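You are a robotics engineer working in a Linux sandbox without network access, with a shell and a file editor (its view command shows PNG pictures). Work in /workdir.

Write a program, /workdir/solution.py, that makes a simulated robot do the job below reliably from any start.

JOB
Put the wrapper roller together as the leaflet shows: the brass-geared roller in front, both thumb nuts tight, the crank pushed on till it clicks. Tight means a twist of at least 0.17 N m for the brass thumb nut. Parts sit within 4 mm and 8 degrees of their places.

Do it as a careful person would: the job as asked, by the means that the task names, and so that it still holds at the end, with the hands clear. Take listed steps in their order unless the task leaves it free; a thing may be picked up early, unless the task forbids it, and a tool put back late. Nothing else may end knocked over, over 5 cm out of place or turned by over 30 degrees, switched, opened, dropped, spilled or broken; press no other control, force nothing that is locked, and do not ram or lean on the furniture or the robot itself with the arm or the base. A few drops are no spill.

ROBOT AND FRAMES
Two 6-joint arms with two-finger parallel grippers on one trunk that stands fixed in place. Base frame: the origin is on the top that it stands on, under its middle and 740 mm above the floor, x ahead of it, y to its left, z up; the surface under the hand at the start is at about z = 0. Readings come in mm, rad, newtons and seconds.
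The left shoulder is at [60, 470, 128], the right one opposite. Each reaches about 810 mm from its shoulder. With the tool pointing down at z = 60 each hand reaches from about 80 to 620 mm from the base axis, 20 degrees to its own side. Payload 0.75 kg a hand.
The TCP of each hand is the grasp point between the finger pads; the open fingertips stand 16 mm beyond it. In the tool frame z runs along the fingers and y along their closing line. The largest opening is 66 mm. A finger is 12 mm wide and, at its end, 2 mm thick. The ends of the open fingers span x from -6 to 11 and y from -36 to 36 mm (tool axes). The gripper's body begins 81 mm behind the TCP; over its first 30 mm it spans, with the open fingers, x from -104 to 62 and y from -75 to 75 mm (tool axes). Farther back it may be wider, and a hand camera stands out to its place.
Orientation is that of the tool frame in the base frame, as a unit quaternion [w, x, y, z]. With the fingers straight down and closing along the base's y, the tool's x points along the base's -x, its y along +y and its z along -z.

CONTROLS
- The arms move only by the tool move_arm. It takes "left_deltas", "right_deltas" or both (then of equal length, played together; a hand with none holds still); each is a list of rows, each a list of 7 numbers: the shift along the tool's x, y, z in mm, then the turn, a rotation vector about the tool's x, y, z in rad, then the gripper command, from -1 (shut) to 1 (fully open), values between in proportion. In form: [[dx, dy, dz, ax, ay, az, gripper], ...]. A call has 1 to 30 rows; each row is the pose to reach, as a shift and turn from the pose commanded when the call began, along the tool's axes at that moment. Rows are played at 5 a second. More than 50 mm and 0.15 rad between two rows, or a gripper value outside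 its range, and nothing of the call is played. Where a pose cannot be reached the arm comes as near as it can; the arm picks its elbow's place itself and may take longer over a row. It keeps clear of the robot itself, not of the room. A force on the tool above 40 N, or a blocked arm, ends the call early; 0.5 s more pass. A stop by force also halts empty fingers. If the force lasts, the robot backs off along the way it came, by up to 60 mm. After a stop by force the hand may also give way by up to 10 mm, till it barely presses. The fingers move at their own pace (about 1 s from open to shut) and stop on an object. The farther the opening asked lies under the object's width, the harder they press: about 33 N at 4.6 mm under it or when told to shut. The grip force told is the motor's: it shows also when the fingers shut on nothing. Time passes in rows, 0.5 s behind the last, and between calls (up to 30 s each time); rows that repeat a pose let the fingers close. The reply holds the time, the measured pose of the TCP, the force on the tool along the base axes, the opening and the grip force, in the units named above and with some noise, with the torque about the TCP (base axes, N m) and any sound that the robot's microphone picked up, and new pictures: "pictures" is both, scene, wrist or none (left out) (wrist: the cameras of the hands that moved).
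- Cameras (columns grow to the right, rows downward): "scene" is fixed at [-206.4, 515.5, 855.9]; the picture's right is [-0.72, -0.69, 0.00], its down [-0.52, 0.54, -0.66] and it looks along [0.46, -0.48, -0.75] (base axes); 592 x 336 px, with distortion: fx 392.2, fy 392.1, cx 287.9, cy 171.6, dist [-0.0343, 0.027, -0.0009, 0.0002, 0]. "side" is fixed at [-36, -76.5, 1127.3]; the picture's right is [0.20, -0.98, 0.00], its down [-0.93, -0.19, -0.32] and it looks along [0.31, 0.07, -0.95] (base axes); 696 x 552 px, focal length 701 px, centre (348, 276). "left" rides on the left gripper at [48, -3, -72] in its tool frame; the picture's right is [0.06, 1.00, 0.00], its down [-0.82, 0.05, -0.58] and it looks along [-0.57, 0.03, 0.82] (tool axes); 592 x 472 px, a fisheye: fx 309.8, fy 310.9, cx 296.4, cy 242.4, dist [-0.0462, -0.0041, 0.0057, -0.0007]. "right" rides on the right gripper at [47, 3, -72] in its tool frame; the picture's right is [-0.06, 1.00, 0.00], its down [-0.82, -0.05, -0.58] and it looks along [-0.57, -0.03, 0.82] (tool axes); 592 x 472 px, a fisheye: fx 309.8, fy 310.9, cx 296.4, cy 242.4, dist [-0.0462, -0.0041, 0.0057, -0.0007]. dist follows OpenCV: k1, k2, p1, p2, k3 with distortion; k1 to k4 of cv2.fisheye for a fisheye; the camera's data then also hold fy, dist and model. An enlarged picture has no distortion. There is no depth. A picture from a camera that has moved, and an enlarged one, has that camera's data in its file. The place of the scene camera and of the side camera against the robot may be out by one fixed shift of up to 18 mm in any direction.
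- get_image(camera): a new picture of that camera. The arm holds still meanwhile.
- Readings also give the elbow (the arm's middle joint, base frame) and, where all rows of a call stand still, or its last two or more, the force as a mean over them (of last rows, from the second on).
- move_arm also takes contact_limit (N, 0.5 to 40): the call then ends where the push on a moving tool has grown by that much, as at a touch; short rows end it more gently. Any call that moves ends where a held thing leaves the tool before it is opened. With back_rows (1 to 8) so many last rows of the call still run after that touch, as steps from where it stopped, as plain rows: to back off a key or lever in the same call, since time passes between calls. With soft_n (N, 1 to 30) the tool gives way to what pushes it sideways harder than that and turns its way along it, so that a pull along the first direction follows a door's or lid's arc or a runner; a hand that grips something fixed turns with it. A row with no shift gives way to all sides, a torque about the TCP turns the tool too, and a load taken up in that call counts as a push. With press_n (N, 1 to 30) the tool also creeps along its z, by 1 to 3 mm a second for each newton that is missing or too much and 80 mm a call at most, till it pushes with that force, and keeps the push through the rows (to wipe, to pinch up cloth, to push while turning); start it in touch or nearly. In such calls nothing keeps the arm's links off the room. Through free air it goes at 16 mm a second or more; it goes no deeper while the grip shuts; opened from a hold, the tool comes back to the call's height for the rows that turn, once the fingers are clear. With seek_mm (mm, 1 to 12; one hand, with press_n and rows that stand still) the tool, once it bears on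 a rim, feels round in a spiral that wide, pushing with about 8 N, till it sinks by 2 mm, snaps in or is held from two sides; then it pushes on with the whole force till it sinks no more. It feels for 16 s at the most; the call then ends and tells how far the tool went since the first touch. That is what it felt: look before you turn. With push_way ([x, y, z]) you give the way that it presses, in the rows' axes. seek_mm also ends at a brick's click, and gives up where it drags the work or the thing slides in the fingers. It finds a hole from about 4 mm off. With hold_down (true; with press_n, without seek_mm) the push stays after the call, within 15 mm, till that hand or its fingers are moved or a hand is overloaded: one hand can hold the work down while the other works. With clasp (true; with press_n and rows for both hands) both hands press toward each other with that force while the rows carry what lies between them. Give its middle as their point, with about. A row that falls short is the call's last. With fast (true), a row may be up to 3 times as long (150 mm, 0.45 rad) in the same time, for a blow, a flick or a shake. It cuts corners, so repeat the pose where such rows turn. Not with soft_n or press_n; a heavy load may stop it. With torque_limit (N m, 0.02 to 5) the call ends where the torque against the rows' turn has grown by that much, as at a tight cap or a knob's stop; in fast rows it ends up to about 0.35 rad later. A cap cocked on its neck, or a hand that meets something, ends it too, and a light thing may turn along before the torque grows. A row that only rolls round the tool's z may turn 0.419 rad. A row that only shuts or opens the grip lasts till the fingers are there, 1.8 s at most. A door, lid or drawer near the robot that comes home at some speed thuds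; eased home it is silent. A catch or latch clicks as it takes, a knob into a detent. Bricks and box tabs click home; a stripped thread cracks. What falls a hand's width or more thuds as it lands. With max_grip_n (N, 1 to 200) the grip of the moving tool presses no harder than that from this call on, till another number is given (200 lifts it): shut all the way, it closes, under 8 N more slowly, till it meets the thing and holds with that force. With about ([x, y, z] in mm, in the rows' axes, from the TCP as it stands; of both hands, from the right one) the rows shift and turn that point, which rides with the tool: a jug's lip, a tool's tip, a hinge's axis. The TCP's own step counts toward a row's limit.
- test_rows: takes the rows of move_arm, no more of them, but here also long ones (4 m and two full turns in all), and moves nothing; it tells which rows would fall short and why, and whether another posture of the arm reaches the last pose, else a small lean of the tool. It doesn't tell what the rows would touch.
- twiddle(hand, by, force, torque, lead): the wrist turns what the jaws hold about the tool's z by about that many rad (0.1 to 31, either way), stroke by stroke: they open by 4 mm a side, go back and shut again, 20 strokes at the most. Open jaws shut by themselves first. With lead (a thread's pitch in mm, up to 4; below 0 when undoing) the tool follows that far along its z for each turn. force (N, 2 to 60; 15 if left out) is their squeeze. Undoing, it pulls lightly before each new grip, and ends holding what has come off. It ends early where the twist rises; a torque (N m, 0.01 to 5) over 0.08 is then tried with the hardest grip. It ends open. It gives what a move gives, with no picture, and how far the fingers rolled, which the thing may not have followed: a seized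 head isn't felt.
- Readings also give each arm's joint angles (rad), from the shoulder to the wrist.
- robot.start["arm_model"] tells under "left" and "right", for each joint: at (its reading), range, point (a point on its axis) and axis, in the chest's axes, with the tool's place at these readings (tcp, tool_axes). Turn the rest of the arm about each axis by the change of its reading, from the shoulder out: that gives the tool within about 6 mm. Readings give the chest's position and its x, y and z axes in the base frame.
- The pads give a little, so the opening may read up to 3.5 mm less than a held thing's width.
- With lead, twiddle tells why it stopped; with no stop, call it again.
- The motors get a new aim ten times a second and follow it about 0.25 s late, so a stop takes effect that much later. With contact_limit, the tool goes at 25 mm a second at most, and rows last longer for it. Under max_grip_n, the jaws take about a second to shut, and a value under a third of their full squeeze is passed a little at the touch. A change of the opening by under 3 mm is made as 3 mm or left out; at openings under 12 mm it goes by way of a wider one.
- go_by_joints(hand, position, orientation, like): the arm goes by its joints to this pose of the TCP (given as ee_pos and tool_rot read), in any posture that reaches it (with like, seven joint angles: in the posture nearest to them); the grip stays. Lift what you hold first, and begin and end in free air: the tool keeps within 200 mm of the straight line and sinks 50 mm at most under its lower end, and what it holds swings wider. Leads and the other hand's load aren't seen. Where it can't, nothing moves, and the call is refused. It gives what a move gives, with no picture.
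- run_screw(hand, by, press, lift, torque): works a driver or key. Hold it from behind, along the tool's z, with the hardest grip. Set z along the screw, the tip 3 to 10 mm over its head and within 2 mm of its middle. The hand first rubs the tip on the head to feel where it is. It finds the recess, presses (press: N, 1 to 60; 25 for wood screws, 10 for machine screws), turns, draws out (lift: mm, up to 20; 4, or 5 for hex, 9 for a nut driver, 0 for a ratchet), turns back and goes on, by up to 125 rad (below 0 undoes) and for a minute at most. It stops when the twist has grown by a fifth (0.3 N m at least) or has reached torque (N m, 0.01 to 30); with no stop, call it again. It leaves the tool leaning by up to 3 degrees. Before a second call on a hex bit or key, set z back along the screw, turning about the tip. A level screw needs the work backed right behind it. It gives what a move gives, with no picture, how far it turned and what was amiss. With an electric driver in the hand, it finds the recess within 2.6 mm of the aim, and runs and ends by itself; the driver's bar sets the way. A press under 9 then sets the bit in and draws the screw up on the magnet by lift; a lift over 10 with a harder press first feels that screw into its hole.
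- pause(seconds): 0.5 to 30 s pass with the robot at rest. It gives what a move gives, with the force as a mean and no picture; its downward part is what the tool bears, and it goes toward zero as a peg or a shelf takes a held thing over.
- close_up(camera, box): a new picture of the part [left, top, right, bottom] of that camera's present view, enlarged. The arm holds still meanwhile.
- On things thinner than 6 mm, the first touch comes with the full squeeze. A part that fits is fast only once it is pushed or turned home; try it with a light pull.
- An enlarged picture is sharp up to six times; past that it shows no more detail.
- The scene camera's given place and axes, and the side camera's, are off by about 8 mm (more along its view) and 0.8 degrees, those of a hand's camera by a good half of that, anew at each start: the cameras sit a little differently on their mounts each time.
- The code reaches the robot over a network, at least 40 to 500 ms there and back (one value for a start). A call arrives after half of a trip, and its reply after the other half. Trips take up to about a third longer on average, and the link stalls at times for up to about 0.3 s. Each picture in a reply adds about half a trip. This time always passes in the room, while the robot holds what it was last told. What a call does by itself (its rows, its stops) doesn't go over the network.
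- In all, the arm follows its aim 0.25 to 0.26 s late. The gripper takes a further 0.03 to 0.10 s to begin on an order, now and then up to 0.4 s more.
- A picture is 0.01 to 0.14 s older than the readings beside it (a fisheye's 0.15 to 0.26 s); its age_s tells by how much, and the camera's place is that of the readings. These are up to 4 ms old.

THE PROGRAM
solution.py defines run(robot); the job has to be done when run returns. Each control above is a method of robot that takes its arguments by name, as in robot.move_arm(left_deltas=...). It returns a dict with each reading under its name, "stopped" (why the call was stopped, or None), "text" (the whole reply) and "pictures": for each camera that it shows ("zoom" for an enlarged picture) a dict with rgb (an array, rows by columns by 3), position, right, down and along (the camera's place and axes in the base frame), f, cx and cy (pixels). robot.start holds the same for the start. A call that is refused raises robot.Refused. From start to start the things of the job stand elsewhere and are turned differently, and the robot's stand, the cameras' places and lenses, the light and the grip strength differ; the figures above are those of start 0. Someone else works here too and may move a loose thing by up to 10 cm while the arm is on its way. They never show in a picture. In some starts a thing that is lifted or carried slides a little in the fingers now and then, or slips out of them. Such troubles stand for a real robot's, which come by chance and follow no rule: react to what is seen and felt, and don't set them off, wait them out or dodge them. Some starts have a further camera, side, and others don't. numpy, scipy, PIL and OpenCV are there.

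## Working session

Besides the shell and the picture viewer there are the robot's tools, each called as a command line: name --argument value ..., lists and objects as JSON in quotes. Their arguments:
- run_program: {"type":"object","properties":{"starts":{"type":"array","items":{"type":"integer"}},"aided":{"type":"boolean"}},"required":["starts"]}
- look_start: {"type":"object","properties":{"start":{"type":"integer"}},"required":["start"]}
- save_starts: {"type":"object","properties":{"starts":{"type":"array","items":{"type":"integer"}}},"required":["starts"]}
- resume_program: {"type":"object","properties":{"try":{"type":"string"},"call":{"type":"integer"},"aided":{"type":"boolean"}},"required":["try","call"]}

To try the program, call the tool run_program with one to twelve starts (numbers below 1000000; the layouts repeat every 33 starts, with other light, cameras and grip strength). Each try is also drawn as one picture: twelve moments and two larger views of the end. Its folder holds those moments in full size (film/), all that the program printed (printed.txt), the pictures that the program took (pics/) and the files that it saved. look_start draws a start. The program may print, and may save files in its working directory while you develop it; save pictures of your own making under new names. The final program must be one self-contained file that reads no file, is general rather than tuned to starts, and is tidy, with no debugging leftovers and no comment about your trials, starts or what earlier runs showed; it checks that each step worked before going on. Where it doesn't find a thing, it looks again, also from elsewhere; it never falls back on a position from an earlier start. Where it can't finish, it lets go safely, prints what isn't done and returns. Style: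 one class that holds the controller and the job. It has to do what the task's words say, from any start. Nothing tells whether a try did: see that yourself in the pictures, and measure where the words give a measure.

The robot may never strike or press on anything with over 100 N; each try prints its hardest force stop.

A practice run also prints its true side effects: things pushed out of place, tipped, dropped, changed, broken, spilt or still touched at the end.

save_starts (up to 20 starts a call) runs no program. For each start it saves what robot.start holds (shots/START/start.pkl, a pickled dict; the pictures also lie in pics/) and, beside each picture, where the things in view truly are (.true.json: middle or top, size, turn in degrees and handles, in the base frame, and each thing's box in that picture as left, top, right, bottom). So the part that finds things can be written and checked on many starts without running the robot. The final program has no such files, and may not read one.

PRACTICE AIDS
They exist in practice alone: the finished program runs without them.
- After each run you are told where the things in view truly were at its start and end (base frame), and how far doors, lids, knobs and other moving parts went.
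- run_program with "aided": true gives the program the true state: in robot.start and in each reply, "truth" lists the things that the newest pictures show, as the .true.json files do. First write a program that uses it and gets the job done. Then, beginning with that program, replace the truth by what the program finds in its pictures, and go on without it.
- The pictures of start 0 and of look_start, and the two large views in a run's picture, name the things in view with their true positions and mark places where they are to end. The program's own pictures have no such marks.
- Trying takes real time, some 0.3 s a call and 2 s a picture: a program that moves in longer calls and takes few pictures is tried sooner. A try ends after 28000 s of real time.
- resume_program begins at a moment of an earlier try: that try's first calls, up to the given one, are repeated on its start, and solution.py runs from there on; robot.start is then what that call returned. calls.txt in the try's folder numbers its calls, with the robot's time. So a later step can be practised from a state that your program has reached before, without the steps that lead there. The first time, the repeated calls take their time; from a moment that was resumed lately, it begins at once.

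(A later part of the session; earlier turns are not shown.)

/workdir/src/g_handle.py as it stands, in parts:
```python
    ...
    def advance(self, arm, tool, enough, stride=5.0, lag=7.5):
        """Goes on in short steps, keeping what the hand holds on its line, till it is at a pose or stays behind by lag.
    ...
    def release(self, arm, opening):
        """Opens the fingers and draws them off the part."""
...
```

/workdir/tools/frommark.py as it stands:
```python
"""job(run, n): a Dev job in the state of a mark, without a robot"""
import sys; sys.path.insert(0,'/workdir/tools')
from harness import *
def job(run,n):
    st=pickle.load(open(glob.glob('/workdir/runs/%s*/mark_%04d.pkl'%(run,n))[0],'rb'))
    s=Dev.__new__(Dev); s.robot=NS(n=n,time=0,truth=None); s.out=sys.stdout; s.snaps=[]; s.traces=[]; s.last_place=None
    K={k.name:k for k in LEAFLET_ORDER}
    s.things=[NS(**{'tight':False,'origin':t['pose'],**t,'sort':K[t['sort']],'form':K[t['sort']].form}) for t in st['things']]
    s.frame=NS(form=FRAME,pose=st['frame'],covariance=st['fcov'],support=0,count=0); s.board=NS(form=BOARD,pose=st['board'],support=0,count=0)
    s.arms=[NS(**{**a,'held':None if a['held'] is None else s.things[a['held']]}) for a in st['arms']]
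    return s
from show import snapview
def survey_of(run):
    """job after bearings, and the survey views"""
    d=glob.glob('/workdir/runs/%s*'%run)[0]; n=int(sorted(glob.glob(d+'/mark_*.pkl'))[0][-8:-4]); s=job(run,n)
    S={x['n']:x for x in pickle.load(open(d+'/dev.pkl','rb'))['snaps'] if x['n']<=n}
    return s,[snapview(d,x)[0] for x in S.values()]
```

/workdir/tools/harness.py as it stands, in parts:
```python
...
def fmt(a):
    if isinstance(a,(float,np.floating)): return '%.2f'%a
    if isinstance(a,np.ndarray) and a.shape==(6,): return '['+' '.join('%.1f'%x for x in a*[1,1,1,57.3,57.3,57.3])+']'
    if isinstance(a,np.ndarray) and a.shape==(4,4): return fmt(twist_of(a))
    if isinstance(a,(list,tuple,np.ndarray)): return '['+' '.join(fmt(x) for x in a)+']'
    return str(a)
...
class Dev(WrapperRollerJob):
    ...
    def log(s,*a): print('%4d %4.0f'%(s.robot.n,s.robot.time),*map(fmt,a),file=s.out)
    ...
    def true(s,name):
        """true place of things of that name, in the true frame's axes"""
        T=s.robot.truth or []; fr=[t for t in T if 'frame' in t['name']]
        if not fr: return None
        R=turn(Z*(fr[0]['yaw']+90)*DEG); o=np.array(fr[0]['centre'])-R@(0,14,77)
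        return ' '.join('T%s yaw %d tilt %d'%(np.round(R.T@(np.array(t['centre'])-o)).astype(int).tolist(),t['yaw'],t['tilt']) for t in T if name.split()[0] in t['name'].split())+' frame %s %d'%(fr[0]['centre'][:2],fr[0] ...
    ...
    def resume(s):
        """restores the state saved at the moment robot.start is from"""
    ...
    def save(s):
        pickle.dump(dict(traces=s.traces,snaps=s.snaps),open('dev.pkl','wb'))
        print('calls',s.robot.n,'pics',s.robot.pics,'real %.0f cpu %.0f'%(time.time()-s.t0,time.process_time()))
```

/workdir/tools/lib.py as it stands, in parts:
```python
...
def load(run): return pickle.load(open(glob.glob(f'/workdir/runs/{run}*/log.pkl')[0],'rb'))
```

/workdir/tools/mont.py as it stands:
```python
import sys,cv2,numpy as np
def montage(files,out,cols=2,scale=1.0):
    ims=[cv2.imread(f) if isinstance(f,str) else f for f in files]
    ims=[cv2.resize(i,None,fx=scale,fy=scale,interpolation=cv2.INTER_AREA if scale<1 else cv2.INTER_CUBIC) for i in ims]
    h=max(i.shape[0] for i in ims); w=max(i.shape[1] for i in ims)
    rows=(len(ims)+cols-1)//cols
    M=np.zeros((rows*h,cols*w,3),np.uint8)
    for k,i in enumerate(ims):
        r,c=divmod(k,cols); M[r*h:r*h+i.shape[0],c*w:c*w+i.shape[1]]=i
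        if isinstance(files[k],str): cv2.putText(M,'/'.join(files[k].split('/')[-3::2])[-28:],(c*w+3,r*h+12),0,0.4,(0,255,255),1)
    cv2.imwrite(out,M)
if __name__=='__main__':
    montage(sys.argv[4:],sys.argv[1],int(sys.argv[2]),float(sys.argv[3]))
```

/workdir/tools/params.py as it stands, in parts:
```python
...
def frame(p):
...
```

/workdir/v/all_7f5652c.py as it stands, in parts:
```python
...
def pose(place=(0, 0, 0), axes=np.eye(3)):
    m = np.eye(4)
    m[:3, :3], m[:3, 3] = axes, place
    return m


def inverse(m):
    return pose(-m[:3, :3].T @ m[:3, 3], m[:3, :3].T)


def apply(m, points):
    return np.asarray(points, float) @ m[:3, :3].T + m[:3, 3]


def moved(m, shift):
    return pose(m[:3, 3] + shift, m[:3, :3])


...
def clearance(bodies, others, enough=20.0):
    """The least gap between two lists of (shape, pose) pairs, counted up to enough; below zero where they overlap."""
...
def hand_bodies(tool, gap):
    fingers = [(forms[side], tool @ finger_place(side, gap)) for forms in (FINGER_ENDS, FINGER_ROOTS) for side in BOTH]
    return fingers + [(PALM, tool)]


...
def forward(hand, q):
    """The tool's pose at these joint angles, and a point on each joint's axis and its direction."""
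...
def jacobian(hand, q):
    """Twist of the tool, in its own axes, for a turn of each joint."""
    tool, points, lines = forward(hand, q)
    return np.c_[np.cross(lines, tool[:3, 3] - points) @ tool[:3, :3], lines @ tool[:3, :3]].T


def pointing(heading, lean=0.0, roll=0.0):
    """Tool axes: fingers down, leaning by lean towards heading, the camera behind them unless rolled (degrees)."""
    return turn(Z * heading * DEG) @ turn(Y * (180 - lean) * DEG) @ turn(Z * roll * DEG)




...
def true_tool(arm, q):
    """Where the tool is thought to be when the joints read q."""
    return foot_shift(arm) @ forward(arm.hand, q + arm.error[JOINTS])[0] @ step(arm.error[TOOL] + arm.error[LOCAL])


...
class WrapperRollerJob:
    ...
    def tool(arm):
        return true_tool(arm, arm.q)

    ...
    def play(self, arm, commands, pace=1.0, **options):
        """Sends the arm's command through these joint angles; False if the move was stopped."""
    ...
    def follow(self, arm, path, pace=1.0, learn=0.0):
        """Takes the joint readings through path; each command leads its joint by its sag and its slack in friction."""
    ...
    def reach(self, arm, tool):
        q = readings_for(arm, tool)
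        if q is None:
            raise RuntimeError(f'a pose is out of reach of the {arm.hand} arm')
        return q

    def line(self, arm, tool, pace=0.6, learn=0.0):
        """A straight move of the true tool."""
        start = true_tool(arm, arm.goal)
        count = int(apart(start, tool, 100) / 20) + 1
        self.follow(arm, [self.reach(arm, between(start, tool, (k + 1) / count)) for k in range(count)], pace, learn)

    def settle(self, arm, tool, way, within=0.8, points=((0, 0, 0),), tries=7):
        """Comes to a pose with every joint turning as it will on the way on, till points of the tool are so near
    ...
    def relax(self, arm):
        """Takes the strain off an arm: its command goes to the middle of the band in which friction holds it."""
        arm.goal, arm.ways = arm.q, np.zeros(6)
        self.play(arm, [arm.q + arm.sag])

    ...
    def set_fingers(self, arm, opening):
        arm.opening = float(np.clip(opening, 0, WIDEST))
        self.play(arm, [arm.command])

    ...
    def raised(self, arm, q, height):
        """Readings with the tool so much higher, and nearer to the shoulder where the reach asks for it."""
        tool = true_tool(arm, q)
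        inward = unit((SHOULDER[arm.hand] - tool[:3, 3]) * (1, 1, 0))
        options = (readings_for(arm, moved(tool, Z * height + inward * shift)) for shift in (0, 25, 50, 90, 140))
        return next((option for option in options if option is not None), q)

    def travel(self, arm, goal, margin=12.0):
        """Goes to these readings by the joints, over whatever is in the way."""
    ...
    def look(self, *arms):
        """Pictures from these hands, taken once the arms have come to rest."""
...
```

```bash
cd /workdir && cat > solution.py <<'E'
import sys; sys.path.insert(0,'/workdir/tools')
from harness import *
def run(robot):
    s=Dev(robot); s.resume(); arm=s.arms[1]
    try:
        start=true_tool(arm,arm.goal); way=s.frame.pose[:3,1]; data=[]
        for k in range(1,14):
            s.line(arm,moved(start,way*3*k))
            r=s.reply
            if k==1: s.log(r['text'],list(r))
            extra=[l for l in r['text'].split('\n') if not l.startswith(('left_','right_','time','chest'))]
            s.log('push',3*k,s.tool(arm)[:3,3]-start[:3,3],r[arm.hand+'_ft_force'],arm.gap,extra)
            data.append(dict(q=arm.q,cmd=arm.command,F=r['right_ft_force'],M=r['right_ft_torque']))
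        pickle.dump(data,open('push.pkl','wb'))
        s.release(arm,44); s.log(s.reply['text'][-200:])
        s.robot.pause(seconds=3)
        s.look(*s.arms); s.log('   ',s.true('crank'),s.true('drive'))
        s.follow(arm,[s.raised(arm,arm.q,50)],0.5); s.set_fingers(arm,66)
        s.look(*s.arms); s.log('   ',s.true('crank'),s.true('drive'))
    except Exception: s.log(traceback.format_exc()[-500:])
    finally: s.save()
E
```

```text
(no output)
```

resume_program --try "029_start7" --call 676 --aided true

```text
start 7: the program ran to its end; ended at 1306 s after 25 calls; force stops 0; side effects: none; picture: runs/030_start7/film.png
truly, at the start (base frame, mm): steel flour pan middle [212.0, 306.0, 17.0], turned 17.0 degrees; white wiper bar middle [515.0, -290.0, 23.0], turned -90.0 degrees; drive roller middle [490.0, 281.0, 25.0], turned 0.0 degrees; blue bearing block middle [274.0, -15.0, 23.0], turned -99.0 degrees; white wiper bar middle [489.0, -336.0, 23.0], turned 88.0 degrees; idler roller middle [420.0, 292.0, 25.0], turned 0.0 degrees; blue bearing block middle [127.0, 80.0, 15.0], turned 104.0 degrees; yellow hopper middle [255.0, -294.0, 30.0], turned -169.0 degrees; grey gear guard middle [375.0, -195.0, 58.0], turned -90.0 degrees; brass thumb nut middle [262.0, -59.0, 17.0], turned 14.0 degrees; brass thumb nut middle [275.0, -155.0, 17.0], turned -90.0 degrees; crank middle [400.0, -317.0, 19.0], turned 0.0 degrees; red roller frame middle [415.0, 14.0, 77.0], turned -90.0 degrees; green drying board middle [385.0, 0.0, 11.0], turned -90.0 degrees; wrapper roller leaflet middle [637.0, 0.0, 133.0], turned -90.0 degrees
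truly, at the end (base frame, mm): steel flour pan middle [415.0, 0.0, 31.0], turned -90.0 degrees; white wiper bar middle [452.0, 1.0, 105.0], turned -89.0 degrees; drive roller middle [399.0, -2.0, 98.0], turned 1.0 degrees; blue bearing block middle [413.0, 91.0, 118.0], turned -89.0 degrees; white wiper bar middle [377.0, 2.0, 105.0], turned 91.0 degrees; idler roller middle [430.0, 5.0, 98.0], turned -180.0 degrees; blue bearing block middle [415.0, -90.0, 118.0], turned -91.0 degrees; yellow hopper middle [415.0, 1.0, 134.0], turned -89.0 degrees; grey gear guard middle [414.0, 116.0, 71.0], turned -90.0 degrees; brass thumb nut middle [413.0, 91.0, 142.0], turned -101.0 degrees; brass thumb nut middle [415.0, -89.0, 142.0], turned -46.0 degrees; crank middle [400.0, -149.0, 64.0], turned 90.0 degrees; red roller frame middle [414.0, 15.0, 77.0], turned -89.0 degrees; green drying board middle [385.0, 0.0, 11.0], turned -90.0 degrees; wrapper roller leaflet middle [637.0, 0.0, 133.0], turned -90.0 degrees
calls 701 pics 4 real 42 cpu 1
```

```bash
cd /workdir; cut -c1-260 runs/030_start7/log.txt | grep -v -e '^left_' -e '^right_' | head -40; cat > /tmp/p.py <<'E'
import sys; sys.path.insert(0,'/workdir/tools')
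from lib import *
D=pickle.load(open('runs/030_start7/push.pkl','rb')); E=[];T=[]
for t in D:
    tool=forward('right',t['q'])[0]; J=jacobian('right',t['q']); Jb=np.vstack([tool[:3,:3]@J[:3]/1000,tool[:3,:3]@J[3:]])
    T.append(-Jb.T@np.r_[t['F'],t['M']]); E.append(t['cmd']-t['q'])
E=np.array(E);T=np.array(T)
for i in range(6):
    p=np.polyfit(E[:,i],T[:,i],1); print(i,p,np.std(np.polyval(p,E[:,i])-T[:,i]),np.ptp(E[:,i]))
E
python3 /tmp/p.py
```

```text
 676 1275 resumed /workdir/runs/029_start7/mark_0676.pkl crank aligned
 677 1276 time_s: 1276.5
right joints allow a turn about the tool's z of: [4.014, -1.92]
chest position: [-0.0, -0.1, 128.2]
chest axes: [[1.0, 0.0, 0.0], [0.0, 1.0, 0.0], [0.0, 0.0, 1.0]] [stopped text time_s left_ee_pos left_tool_rot left_ft_force left_ft_torque left_finger_gap left_grip_force left_joint angles left_elbow right_ee_pos right_tool_rot right_ft_force right_ft_torque 
 677 1276 push 3 [-0.02 2.97 -0.56] [-6.50 -6.10 -2.20] 21.00 [right joints allow a turn about the tool's z of: [4.014, -1.92]]
 678 1278 push 6 [-0.52 5.57 -0.67] [-6.40 -6.00 -1.80] 21.00 [right joints allow a turn about the tool's z of: [4.014, -2.094]]
 679 1278 push 9 [-0.51 8.17 -0.94] [-6.30 -6.70 -2.10] 21.00 [right joints allow a turn about the tool's z of: [4.014, -2.094]]
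 680 1280 push 12 [0.76 9.86 -0.43] [-7.40 -7.70 -0.20] 21.00 [right joints allow a turn about the tool's z of: [4.014, -2.094]]
 681 1281 push 15 [0.10 13.17 -0.34] [-5.70 -5.80 -1.10] 21.00 [right joints allow a turn about the tool's z of: [4.014, -2.094]]
 682 1282 push 18 [0.07 16.87 -0.29] [-6.60 -6.20 -1.20] 21.00 [right joints allow a turn about the tool's z of: [4.014, -2.094]]
 683 1283 push 21 [-0.16 19.66 -0.27] [-5.30 -7.00 -0.90] 21.00 [right joints allow a turn about the tool's z of: [4.014, -2.094]]
 684 1284 push 24 [-0.05 23.37 -0.55] [-5.50 -6.20 -1.20] 21.00 [right joints allow a turn about the tool's z of: [4.014, -2.094]]
 685 1285 push 27 [0.16 25.25 -0.54] [-6.60 -7.50 -1.30] 21.00 [right joints allow a turn about the tool's z of: [3.84, -2.094]]
 686 1286 push 30 [0.44 25.78 -0.49] [-9.90 -10.70 0.60] 21.00 [right joints allow a turn about the tool's z of: [3.84, -2.094]]
 687 1287 push 33 [0.46 25.66 -0.47] [-13.60 -16.30 0.90] 21.00 [right joints allow a turn about the tool's z of: [3.84, -2.094]]
 688 1288 push 36 [0.66 25.49 -0.37] [-16.80 -21.00 2.70] 21.00 [right joints allow a turn about the tool's z of: [3.84, -2.094]]
 689 1289 push 39 [0.62 25.39 -0.27] [-19.10 -25.40 3.80] 21.00 [right joints allow a turn about the tool's z of: [3.84, -2.094]]
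 692 1293 
right joints allow a turn about the tool's z of: [3.84, -2.094]
chest position: [-0.0, -0.1, 128.2]
chest axes: [[1.0, 0.0, 0.0], [0.0, 1.0, 0.0], [0.0, 0.0, 1.0]]
 696 1299     T[-17, -150, 64] yaw 90 tilt 100 frame [414.0, 15.0] -89 T[-15, -3, 98] yaw 1 tilt 90 frame [414.0, 15.0] -89
 701 1304     T[-17, -150, 64] yaw 90 tilt 100 frame [414.0, 15.0] -89 T[-15, -3, 98] yaw 1 tilt 90 frame [414.0, 15.0] -89
0 [92.63 -0.55] 0.22874875527312927 0.02016302630975264
1 [259.89  -3.93] 0.2874001742724395 0.014188527631183612
2 [216.55   0.05] 0.36503365291110196 0.01746241634379242
3 [72.79  0.81] 0.10890144798846953 0.007369742409026353
4 [128.17  -1.43] 0.1503345413373314 0.0253791638564298
5 [ 8.98 -0.12] 0.03683675619920143 0.00460151641512252
```

View /workdir/runs/030_start7/film.png

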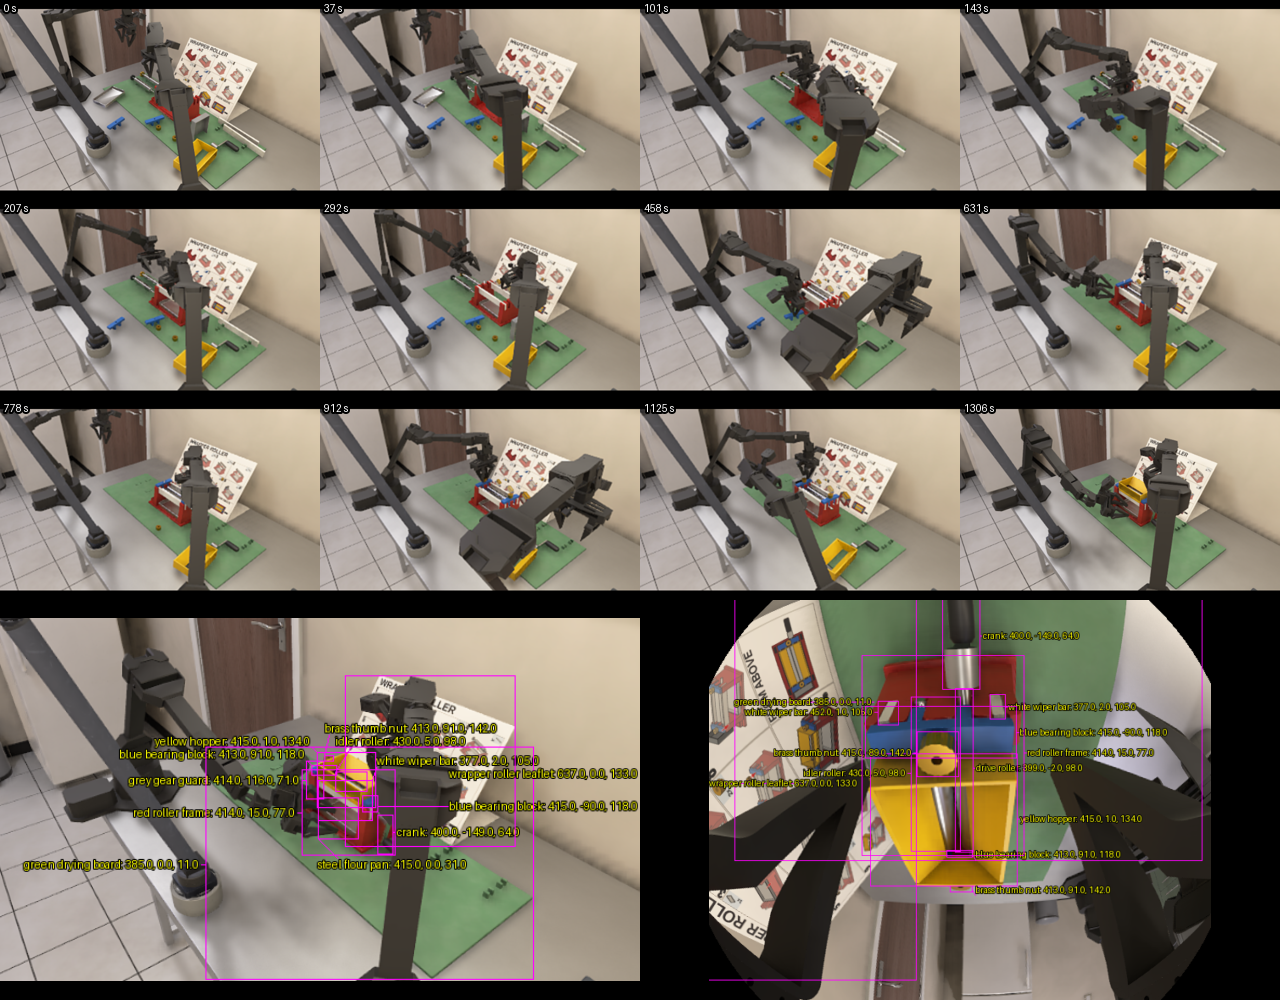

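```bash
cd /workdir && cat > /tmp/p.py <<'E'
import sys; sys.path.insert(0,'/workdir/tools')
from frommark import *
T={t['n']:t for t in pickle.load(open('runs/029_start7/dev.pkl','rb'))['traces']}
for m,n in ((676,692),(714,725),(747,758),(776,787)):
    j=job('029_start7',m); a=j.arms[1]; tool=true_tool(a,T[n]['q']); F=inverse(j.frame.pose)
    print(n,'hub face',fmt(F@tool@a.hold),'tip',apply(F@tool,(PAD_X,0,16)),'z',(F@tool)[:3,2],'x',(F@tool)[:3,0])
    for name,f,p in [('frame',FRAME,j.frame.pose)]+[(t.sort.name,t.form,t.pose) for t in j.things if t.sort is not CRANK]:
        c=[clearance([b],[(f,p)]) for b in hand_bodies(tool,21)]
        if min(c)<12: print('   ',name,np.round(c,1))
E
python3 /tmp/p.py; python3 - <<'E'
import sys; sys.path.insert(0,'/workdir/tools')
from lib import *
import os
fs=sorted(glob.glob('runs/030_start7/look*.png')); print(fs)
ims=[cv2.imread(f) for f in fs]
ims=[cv2.resize(im[0:240,150:450],None,fx=3,fy=3,interpolation=cv2.INTER_CUBIC) for im in ims]
montage(ims,'v/m.png',2,1)
E
```

```text
692 hub face [-14.2 -104.3 96.8 -1.8 -88.9 0.3] tip [ -14.31 -112.26   88.55] z [ 0.01  0.25 -0.97] x [-0.02 -0.97 -0.25]
    frame [ 2.3  2.7 17.2 18.  20. ]
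    block [ 2.7  3.4  9.9 10.1 20. ]
    drive roller [ 4.7  7.8 20.  20.  20. ]
    idler [20.   9.3 20.  20.  20. ]
    nut [17.3  1.5 17.9  1.1 20. ]
    bar [ 2.2 20.  20.  20.  20. ]
725 hub face [-14.1 -110.5 97.6 -1.2 -89.7 0.1] tip [ -12.82 -118.12   88.28] z [ 0.14  0.18 -0.97] x [ 0.05 -0.98 -0.17]
    frame [ 5.1  5.2 13.  19.2 20. ]
    block [ 5.1  4.8  5.4 11.  20. ]
    drive roller [ 5.1  7.3 20.  20.  20. ]
    idler [20.  10.3 20.  20.  20. ]
    nut [20.   2.3 20.   1.4 20. ]
    bar [ 5.6 20.  16.3 20.  20. ]
758 hub face [-15.2 -111.4 98.2 -1.4 -89.4 -0.2] tip [ -12.86 -119.51   89.46] z [ 0.26  0.14 -0.96] x [ 0.03 -0.99 -0.13]
    frame [ 3.8  5.5 11.6 19.5 20. ]
    block [ 3.2  5.1  3.4 10.9 20. ]
    drive roller [ 5.8  6.8 20.  20.  20. ]
    idler [20.  11.9 20.  20.  20. ]
    nut [20.   1.8 20.   1.8 20. ]
    bar [ 4.5 20.  14.8 20.  20. ]
787 hub face [-14.8 -110.6 98.6 -1.2 -59.4 0.1] tip [ -17.34 -118.04   89.62] z [-0.26  0.15 -0.95] x [-0.05 -0.99 -0.14]
    frame [ 5.   3.4 20.   9.1 20. ]
    block [ 4.   2.7 11.9  2.5 20. ]
    drive roller [ 5.2  7.2 20.  20.  20. ]
    idler [20.  6. 20. 20. 20.]
    nut [ 6.8  4.8  6.7  4.9 20. ]
    bar [ 5.8 20.  20.  20.  20. ]
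    bar [20.   7.7 20.  11.4 20. ]
['runs/030_start7/look0695.png', 'runs/030_start7/look0696.png', 'runs/030_start7/look0700.png', 'runs/030_start7/look0701.png']
```

View /workdir/v/m.png

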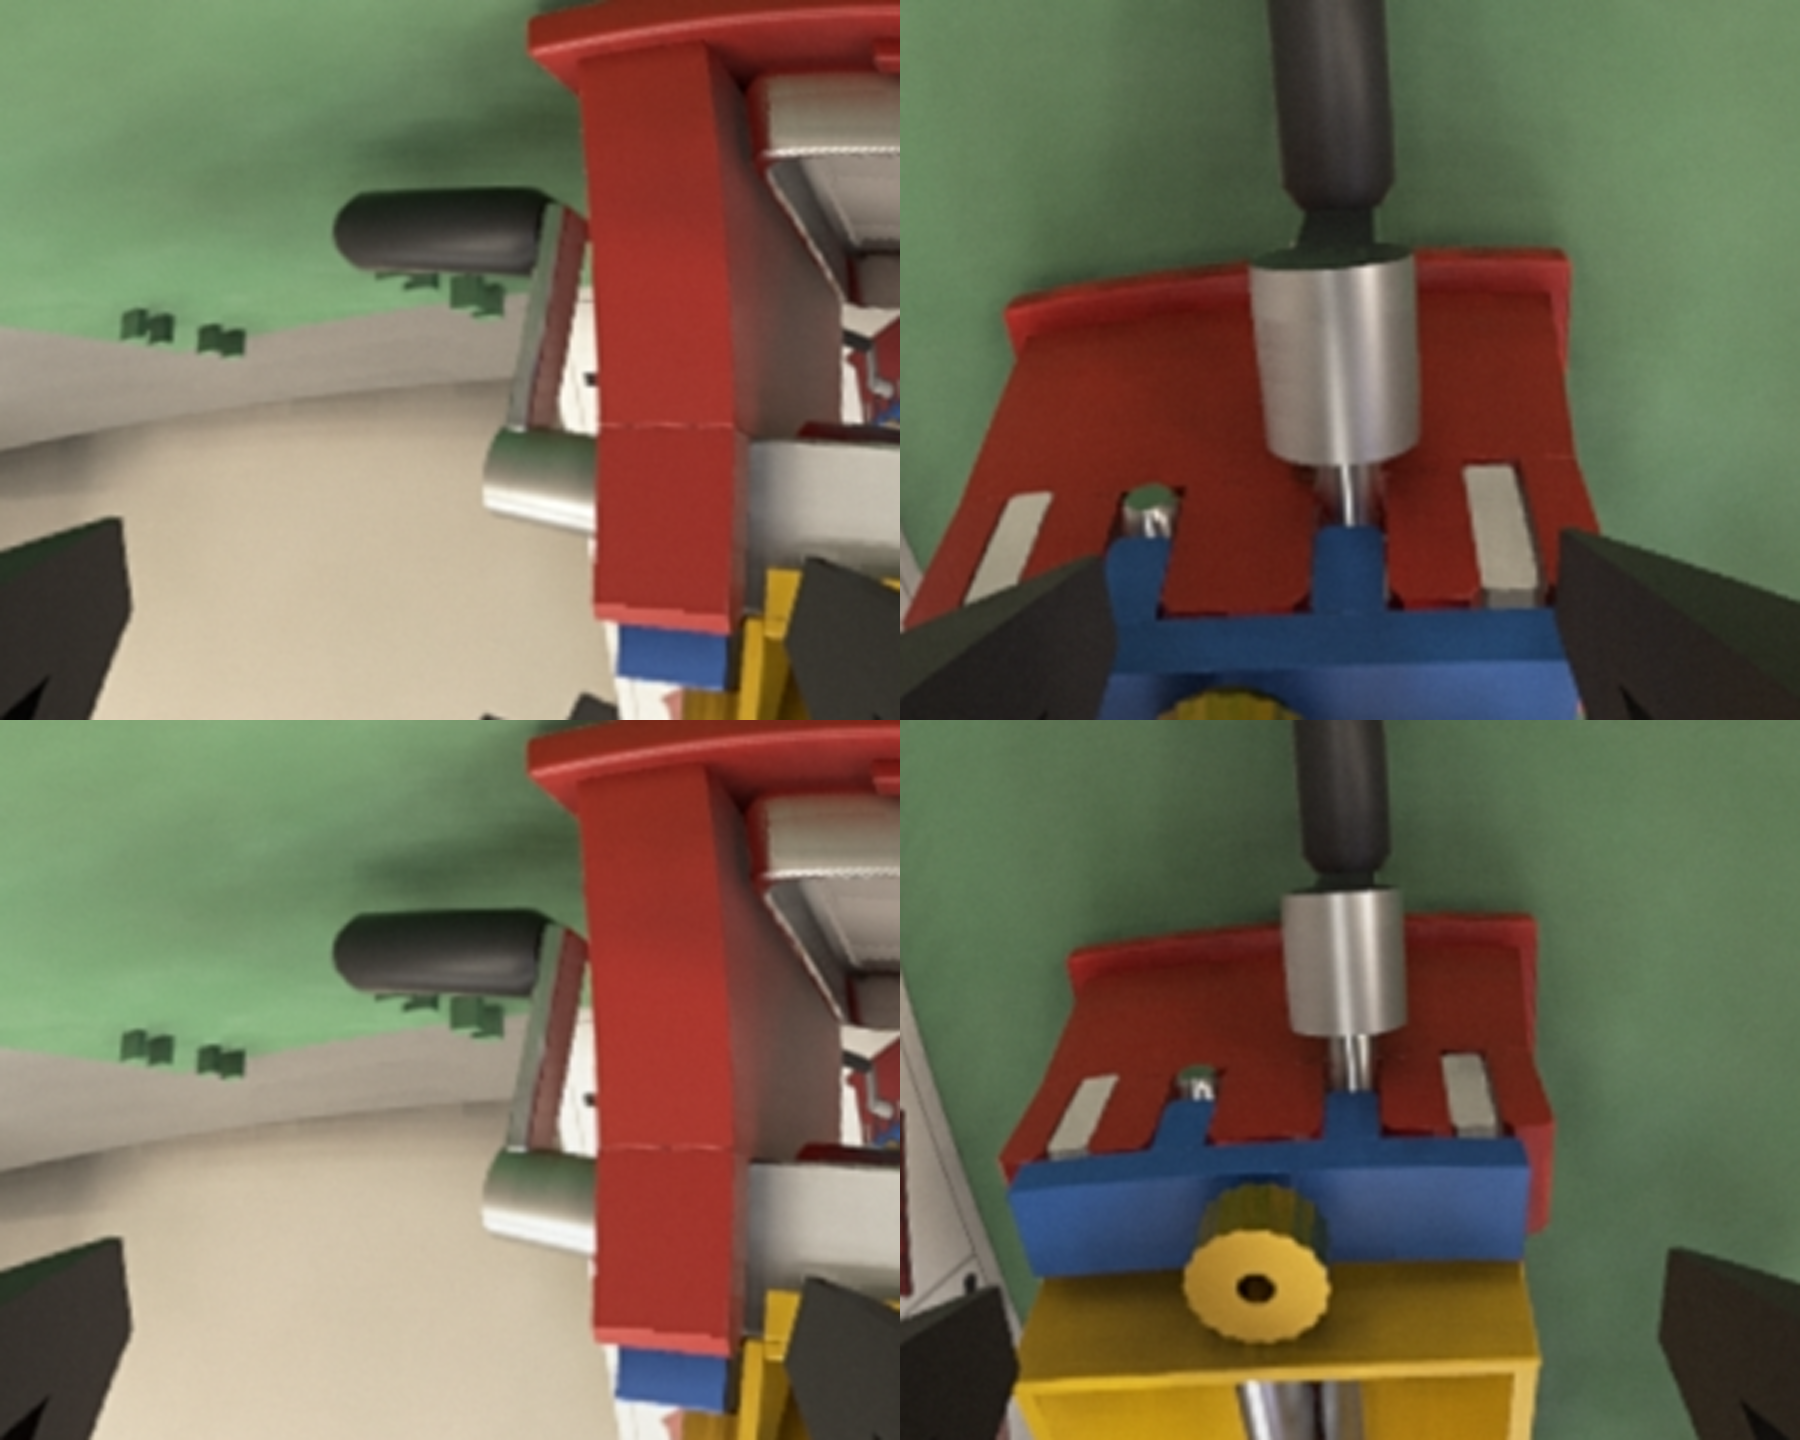

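```bash
cd /workdir
cat > solution.py <<'E'
import sys; sys.path.insert(0,'/workdir/tools')
from harness import *
K=np.array([92,260,215,73,128,9])*1000.
def run(robot):
    s=Dev(robot); s.resume(); arm=s.arms[1]
    try:
        start=true_tool(arm,arm.goal); way=s.frame.pose[:3,1]
        s.log('short',s.advance(arm,moved(start,way*22),4))
        s.release(arm,44); s.set_fingers(arm,66)
        s.look(arm); s.log('   ',s.true('crank'),s.true('drive'))
        arm.opening=0
        axes=s.frame.pose[:3,:3]@pointing(90,40)
        tip=apply(s.frame.pose,(-ROLLER_X,-150,ROLLER_Z))
        tool=pose(tip,axes)@pose((-8.6,0,-16))
        s.travel(arm,s.reach(arm,moved(tool,(0,-10,30))),3)
        s.settle(arm,tool,way,1.0)
        s.log('short',s.advance(arm,moved(tool,way*20),np.inf,4,4))
        s.look(s.arms[0]); s.log('   ',s.true('crank'),s.true('drive'))
        for f in range(3,37,3):
            gone=(s.tool(arm)[:3,3]-tool[:3,3])@way
            q=s.reach(arm,moved(tool,way*gone))
            s.play(arm,[q+arm.sag+arm.ways*SLACK+jacobian('right',q)[:3].T@(f*way@tool[:3,:3])/K],0.3)
            r=s.reply
            extra=[l for l in r['text'].split('\n') if not l.startswith(('left','right','time','chest'))]
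            s.log('push',f,s.tool(arm)[:3,3]-tool[:3,3],r[arm.hand+'_ft_force'],arm.gap,extra,[k for k in r if not k.startswith(('left','right','time','chest'))] if extra else '')
            if r['stopped']: break
            if extra or f%9==0: s.look(s.arms[0]); s.log('   ',s.true('crank'),s.true('drive'))
        s.relax(arm); s.line(arm,tool,0.3)
        s.follow(arm,[s.raised(arm,arm.q,50)],0.5); s.set_fingers(arm,66)
        s.look(*s.arms); s.log('   ',s.true('crank'),s.true('drive'))
    except Exception: s.log(traceback.format_exc()[-500:])
    finally: s.save()
E
```

```text
(no output)
```

resume_program --try "029_start7" --call 676 --aided true

```text
start 7: the program ran to its end; ended at 1328 s after 44 calls; force stops 1, the hardest at 40 N; side effects: none; picture: runs/031_start7/film.png
truly, at the start (base frame, mm): steel flour pan middle [212.0, 306.0, 17.0], turned 17.0 degrees; white wiper bar middle [515.0, -290.0, 23.0], turned -90.0 degrees; drive roller middle [490.0, 281.0, 25.0], turned 0.0 degrees; blue bearing block middle [274.0, -15.0, 23.0], turned -99.0 degrees; white wiper bar middle [489.0, -336.0, 23.0], turned 88.0 degrees; idler roller middle [420.0, 292.0, 25.0], turned 0.0 degrees; blue bearing block middle [127.0, 80.0, 15.0], turned 104.0 degrees; yellow hopper middle [255.0, -294.0, 30.0], turned -169.0 degrees; grey gear guard middle [375.0, -195.0, 58.0], turned -90.0 degrees; brass thumb nut middle [262.0, -59.0, 17.0], turned 14.0 degrees; brass thumb nut middle [275.0, -155.0, 17.0], turned -90.0 degrees; crank middle [400.0, -317.0, 19.0], turned 0.0 degrees; red roller frame middle [415.0, 14.0, 77.0], turned -90.0 degrees; green drying board middle [385.0, 0.0, 11.0], turned -90.0 degrees; wrapper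 roller leaflet middle [637.0, 0.0, 133.0], turned -90.0 degrees
truly, at the end (base frame, mm): steel flour pan middle [415.0, 1.0, 31.0], turned -90.0 degrees; white wiper bar middle [452.0, 2.0, 105.0], turned -89.0 degrees; drive roller middle [399.0, -1.0, 98.0], turned 1.0 degrees; blue bearing block middle [413.0, 92.0, 118.0], turned -89.0 degrees; white wiper bar middle [377.0, 3.0, 105.0], turned 91.0 degrees; idler roller middle [430.0, 6.0, 98.0], turned -180.0 degrees; blue bearing block middle [415.0, -89.0, 118.0], turned -91.0 degrees; yellow hopper middle [415.0, 1.0, 134.0], turned -89.0 degrees; grey gear guard middle [414.0, 117.0, 71.0], turned -90.0 degrees; brass thumb nut middle [414.0, 91.0, 142.0], turned -101.0 degrees; brass thumb nut middle [415.0, -89.0, 142.0], turned -46.0 degrees; crank middle [436.0, -159.0, 19.0], turned -168.0 degrees; red roller frame middle [414.0, 15.0, 77.0], turned -89.0 degrees; green drying board middle [385.0, 1.0, 11.0], turned -90.0 degrees; wrapper roller leaflet middle [637.0, 0.0, 133.0], turned -90.0 degrees
calls 720 pics 7 real 103 cpu 1
```

```bash
cd /workdir && cut -c1-220 runs/031_start7/log.txt | head -50
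```

```text
 676 1275 resumed /workdir/runs/029_start7/mark_0676.pkl crank aligned
 677 1276     step 17.00 [-0.44 -0.56 -0.59] [0.18 0.00 -0.15] [-6.60 -6.10 -2.20]
 678 1278     step 12.00 [0.79 -1.43 -0.70] [0.34 0.00 0.13] [-6.70 -7.40 -1.00]
 679 1278     step 7.00 [0.20 -1.22 -0.10] [-0.04 -0.00 0.46] [-6.00 -7.10 -1.80]
 680 1280     step 2.00 [0.06 -1.14 -0.08] [-0.04 -0.00 0.46] [-6.10 -6.40 -2.70]
 681 1281     step -0.66 [0.40 -1.40 -0.40] [-0.04 -0.00 0.46] [-6.00 -5.80 -1.60]
 681 1281 short 0.75
 686 1287     T[-14, -149, 57] yaw 133 tilt 110 frame [414.0, 15.0] -89 T[-15, -3, 98] yaw 1 tilt 90 frame [414.0, 15.0] -89
 691 1296     step 16.04 [-0.23 -0.21 0.12] [0.17 0.00 0.31] [-6.50 -5.00 -0.30]
 692 1297     step 12.04 [1.97 -2.30 0.94] [0.17 0.00 0.31] [-6.40 -5.30 -0.60]
 693 1298     step 8.04 [2.80 -3.70 1.46] [-0.80 -0.01 -0.16] [-5.70 -6.80 1.00]
 694 1299     step 4.04 [2.99 -4.60 1.55] [-2.18 -0.02 -0.89] [-5.60 -8.40 2.00]
 694 1299 short 8.67
 696 1300     T[-12, -147, 57] yaw 162 tilt 114 frame [414.0, 15.0] -89 T[-15, -3, 98] yaw 1 tilt 90 frame [414.0, 15.0] -89
 697 1302 push 3 [1.75 13.48 3.02] [-3.30 -4.20 2.50] 0.00 [] 
 698 1303 push 6 [0.31 15.96 3.81] [-5.60 -8.20 1.80] 0.00 [] 
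 699 1304 push 9 [-0.12 17.00 4.38] [-5.10 -13.50 3.20] 0.00 [] 
 701 1306     T[-12, -147, 57] yaw 162 tilt 114 frame [414.0, 15.0] -89 T[-15, -3, 98] yaw 1 tilt 90 frame [414.0, 15.0] -89
 702 1307 push 12 [-0.62 20.81 6.83] [-6.30 -14.50 5.20] 0.00 [] 
 703 1308 push 15 [-11.00 37.94 7.57] [-5.90 -14.50 -0.40] 0.00 [] 
 704 1309 push 18 [-5.73 37.88 1.87] [-14.30 -27.10 2.20] 0.00 [] 
 706 1311     T[19, -160, 19] yaw -168 tilt 90 frame [414.0, 15.0] -89 T[-15, -3, 98] yaw 1 tilt 90 frame [414.0, 15.0] -89
 707 1312 push 21 [-5.69 37.95 1.88] [-13.50 -29.70 2.30] 0.00 [] 
 708 1313 push 24 [-5.70 38.03 1.88] [-12.40 -32.20 2.40] 0.00 [] 
 709 1314 push 27 [-5.68 38.14 1.91] [-13.80 -35.00 2.80] 0.00 [] 
 711 1316     T[19, -160, 19] yaw -168 tilt 90 frame [414.0, 15.0] -89 T[-15, -2, 98] yaw 1 tilt 90 frame [414.0, 15.0] -89
 712 1317 push 30 [-5.56 38.29 1.87] [-12.40 -38.10 2.70] 0.00 [] 
 713 1319 stopped right stopped in row 1 (right hand): the force on the tool passed its limit at 40 N (the readings are from after the stop); the commanded pose is now the measured one
 713 1319 push 33 [-10.58 38.74 1.72] [-4.30 -5.00 5.20] 8.40 [stops so far: 1, the hardest at 40 N stopped in row 1 (right hand): the force on the tool passed its limit at 40 N (the readings are from after the stop); th
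 720 1327     T[19, -160, 19] yaw -168 tilt 90 frame [414.0, 15.0] -89 T[-15, -2, 98] yaw 1 tilt 90 frame [414.0, 15.0] -89
```

```bash
cd /workdir && wc -l src/*.py tools/*.py && cat solution.py
```

```text
   191 src/a_geometry.py
   184 src/b_parts.py
   211 src/c_vision.py
   153 src/c_wsearch.py
   103 src/d_arm.py
   423 src/e_control.py
   107 src/f_plan.py
   361 src/g_handle.py
    80 tools/dev.py
     9 tools/ed.py
    17 tools/frommark.py
    64 tools/harness.py
    21 tools/lib.py
    13 tools/main_dev.py
    13 tools/mont.py
    17 tools/offline.py
    35 tools/params.py
    53 tools/parts_param.py
    34 tools/plantest.py
    12 tools/searchtest.py
    46 tools/shapefit.py
    18 tools/show.py
     9 tools/truth.py
  2174 total
import sys; sys.path.insert(0,'/workdir/tools')
from harness import *
K=np.array([92,260,215,73,128,9])*1000.
def run(robot):
    s=Dev(robot); s.resume(); arm=s.arms[1]
    try:
        start=true_tool(arm,arm.goal); way=s.frame.pose[:3,1]
        s.log('short',s.advance(arm,moved(start,way*22),4))
        s.release(arm,44); s.set_fingers(arm,66)
        s.look(arm); s.log('   ',s.true('crank'),s.true('drive'))
        arm.opening=0
        axes=s.frame.pose[:3,:3]@pointing(90,40)
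        tip=apply(s.frame.pose,(-ROLLER_X,-150,ROLLER_Z))
        tool=pose(tip,axes)@pose((-8.6,0,-16))
        s.travel(arm,s.reach(arm,moved(tool,(0,-10,30))),3)
        s.settle(arm,tool,way,1.0)
        s.log('short',s.advance(arm,moved(tool,way*20),np.inf,4,4))
        s.look(s.arms[0]); s.log('   ',s.true('crank'),s.true('drive'))
        for f in range(3,37,3):
            gone=(s.tool(arm)[:3,3]-tool[:3,3])@way
            q=s.reach(arm,moved(tool,way*gone))
            s.play(arm,[q+arm.sag+arm.ways*SLACK+jacobian('right',q)[:3].T@(f*way@tool[:3,:3])/K],0.3)
            r=s.reply
            extra=[l for l in r['text'].split('\n') if not l.startswith(('left','right','time','chest'))]
            s.log('push',f,s.tool(arm)[:3,3]-tool[:3,3],r[arm.hand+'_ft_force'],arm.gap,extra,[k for k in r if not k.startswith(('left','right','time','chest'))] if extra else '')
            if r['stopped']: break
            if extra or f%9==0: s.look(s.arms[0]); s.log('   ',s.true('crank'),s.true('drive'))
        s.relax(arm); s.line(arm,tool,0.3)
        s.follow(arm,[s.raised(arm,arm.q,50)],0.5); s.set_fingers(arm,66)
        s.look(*s.arms); s.log('   ',s.true('crank'),s.true('drive'))
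    except Exception: s.log(traceback.format_exc()[-500:])
    finally: s.save()
```

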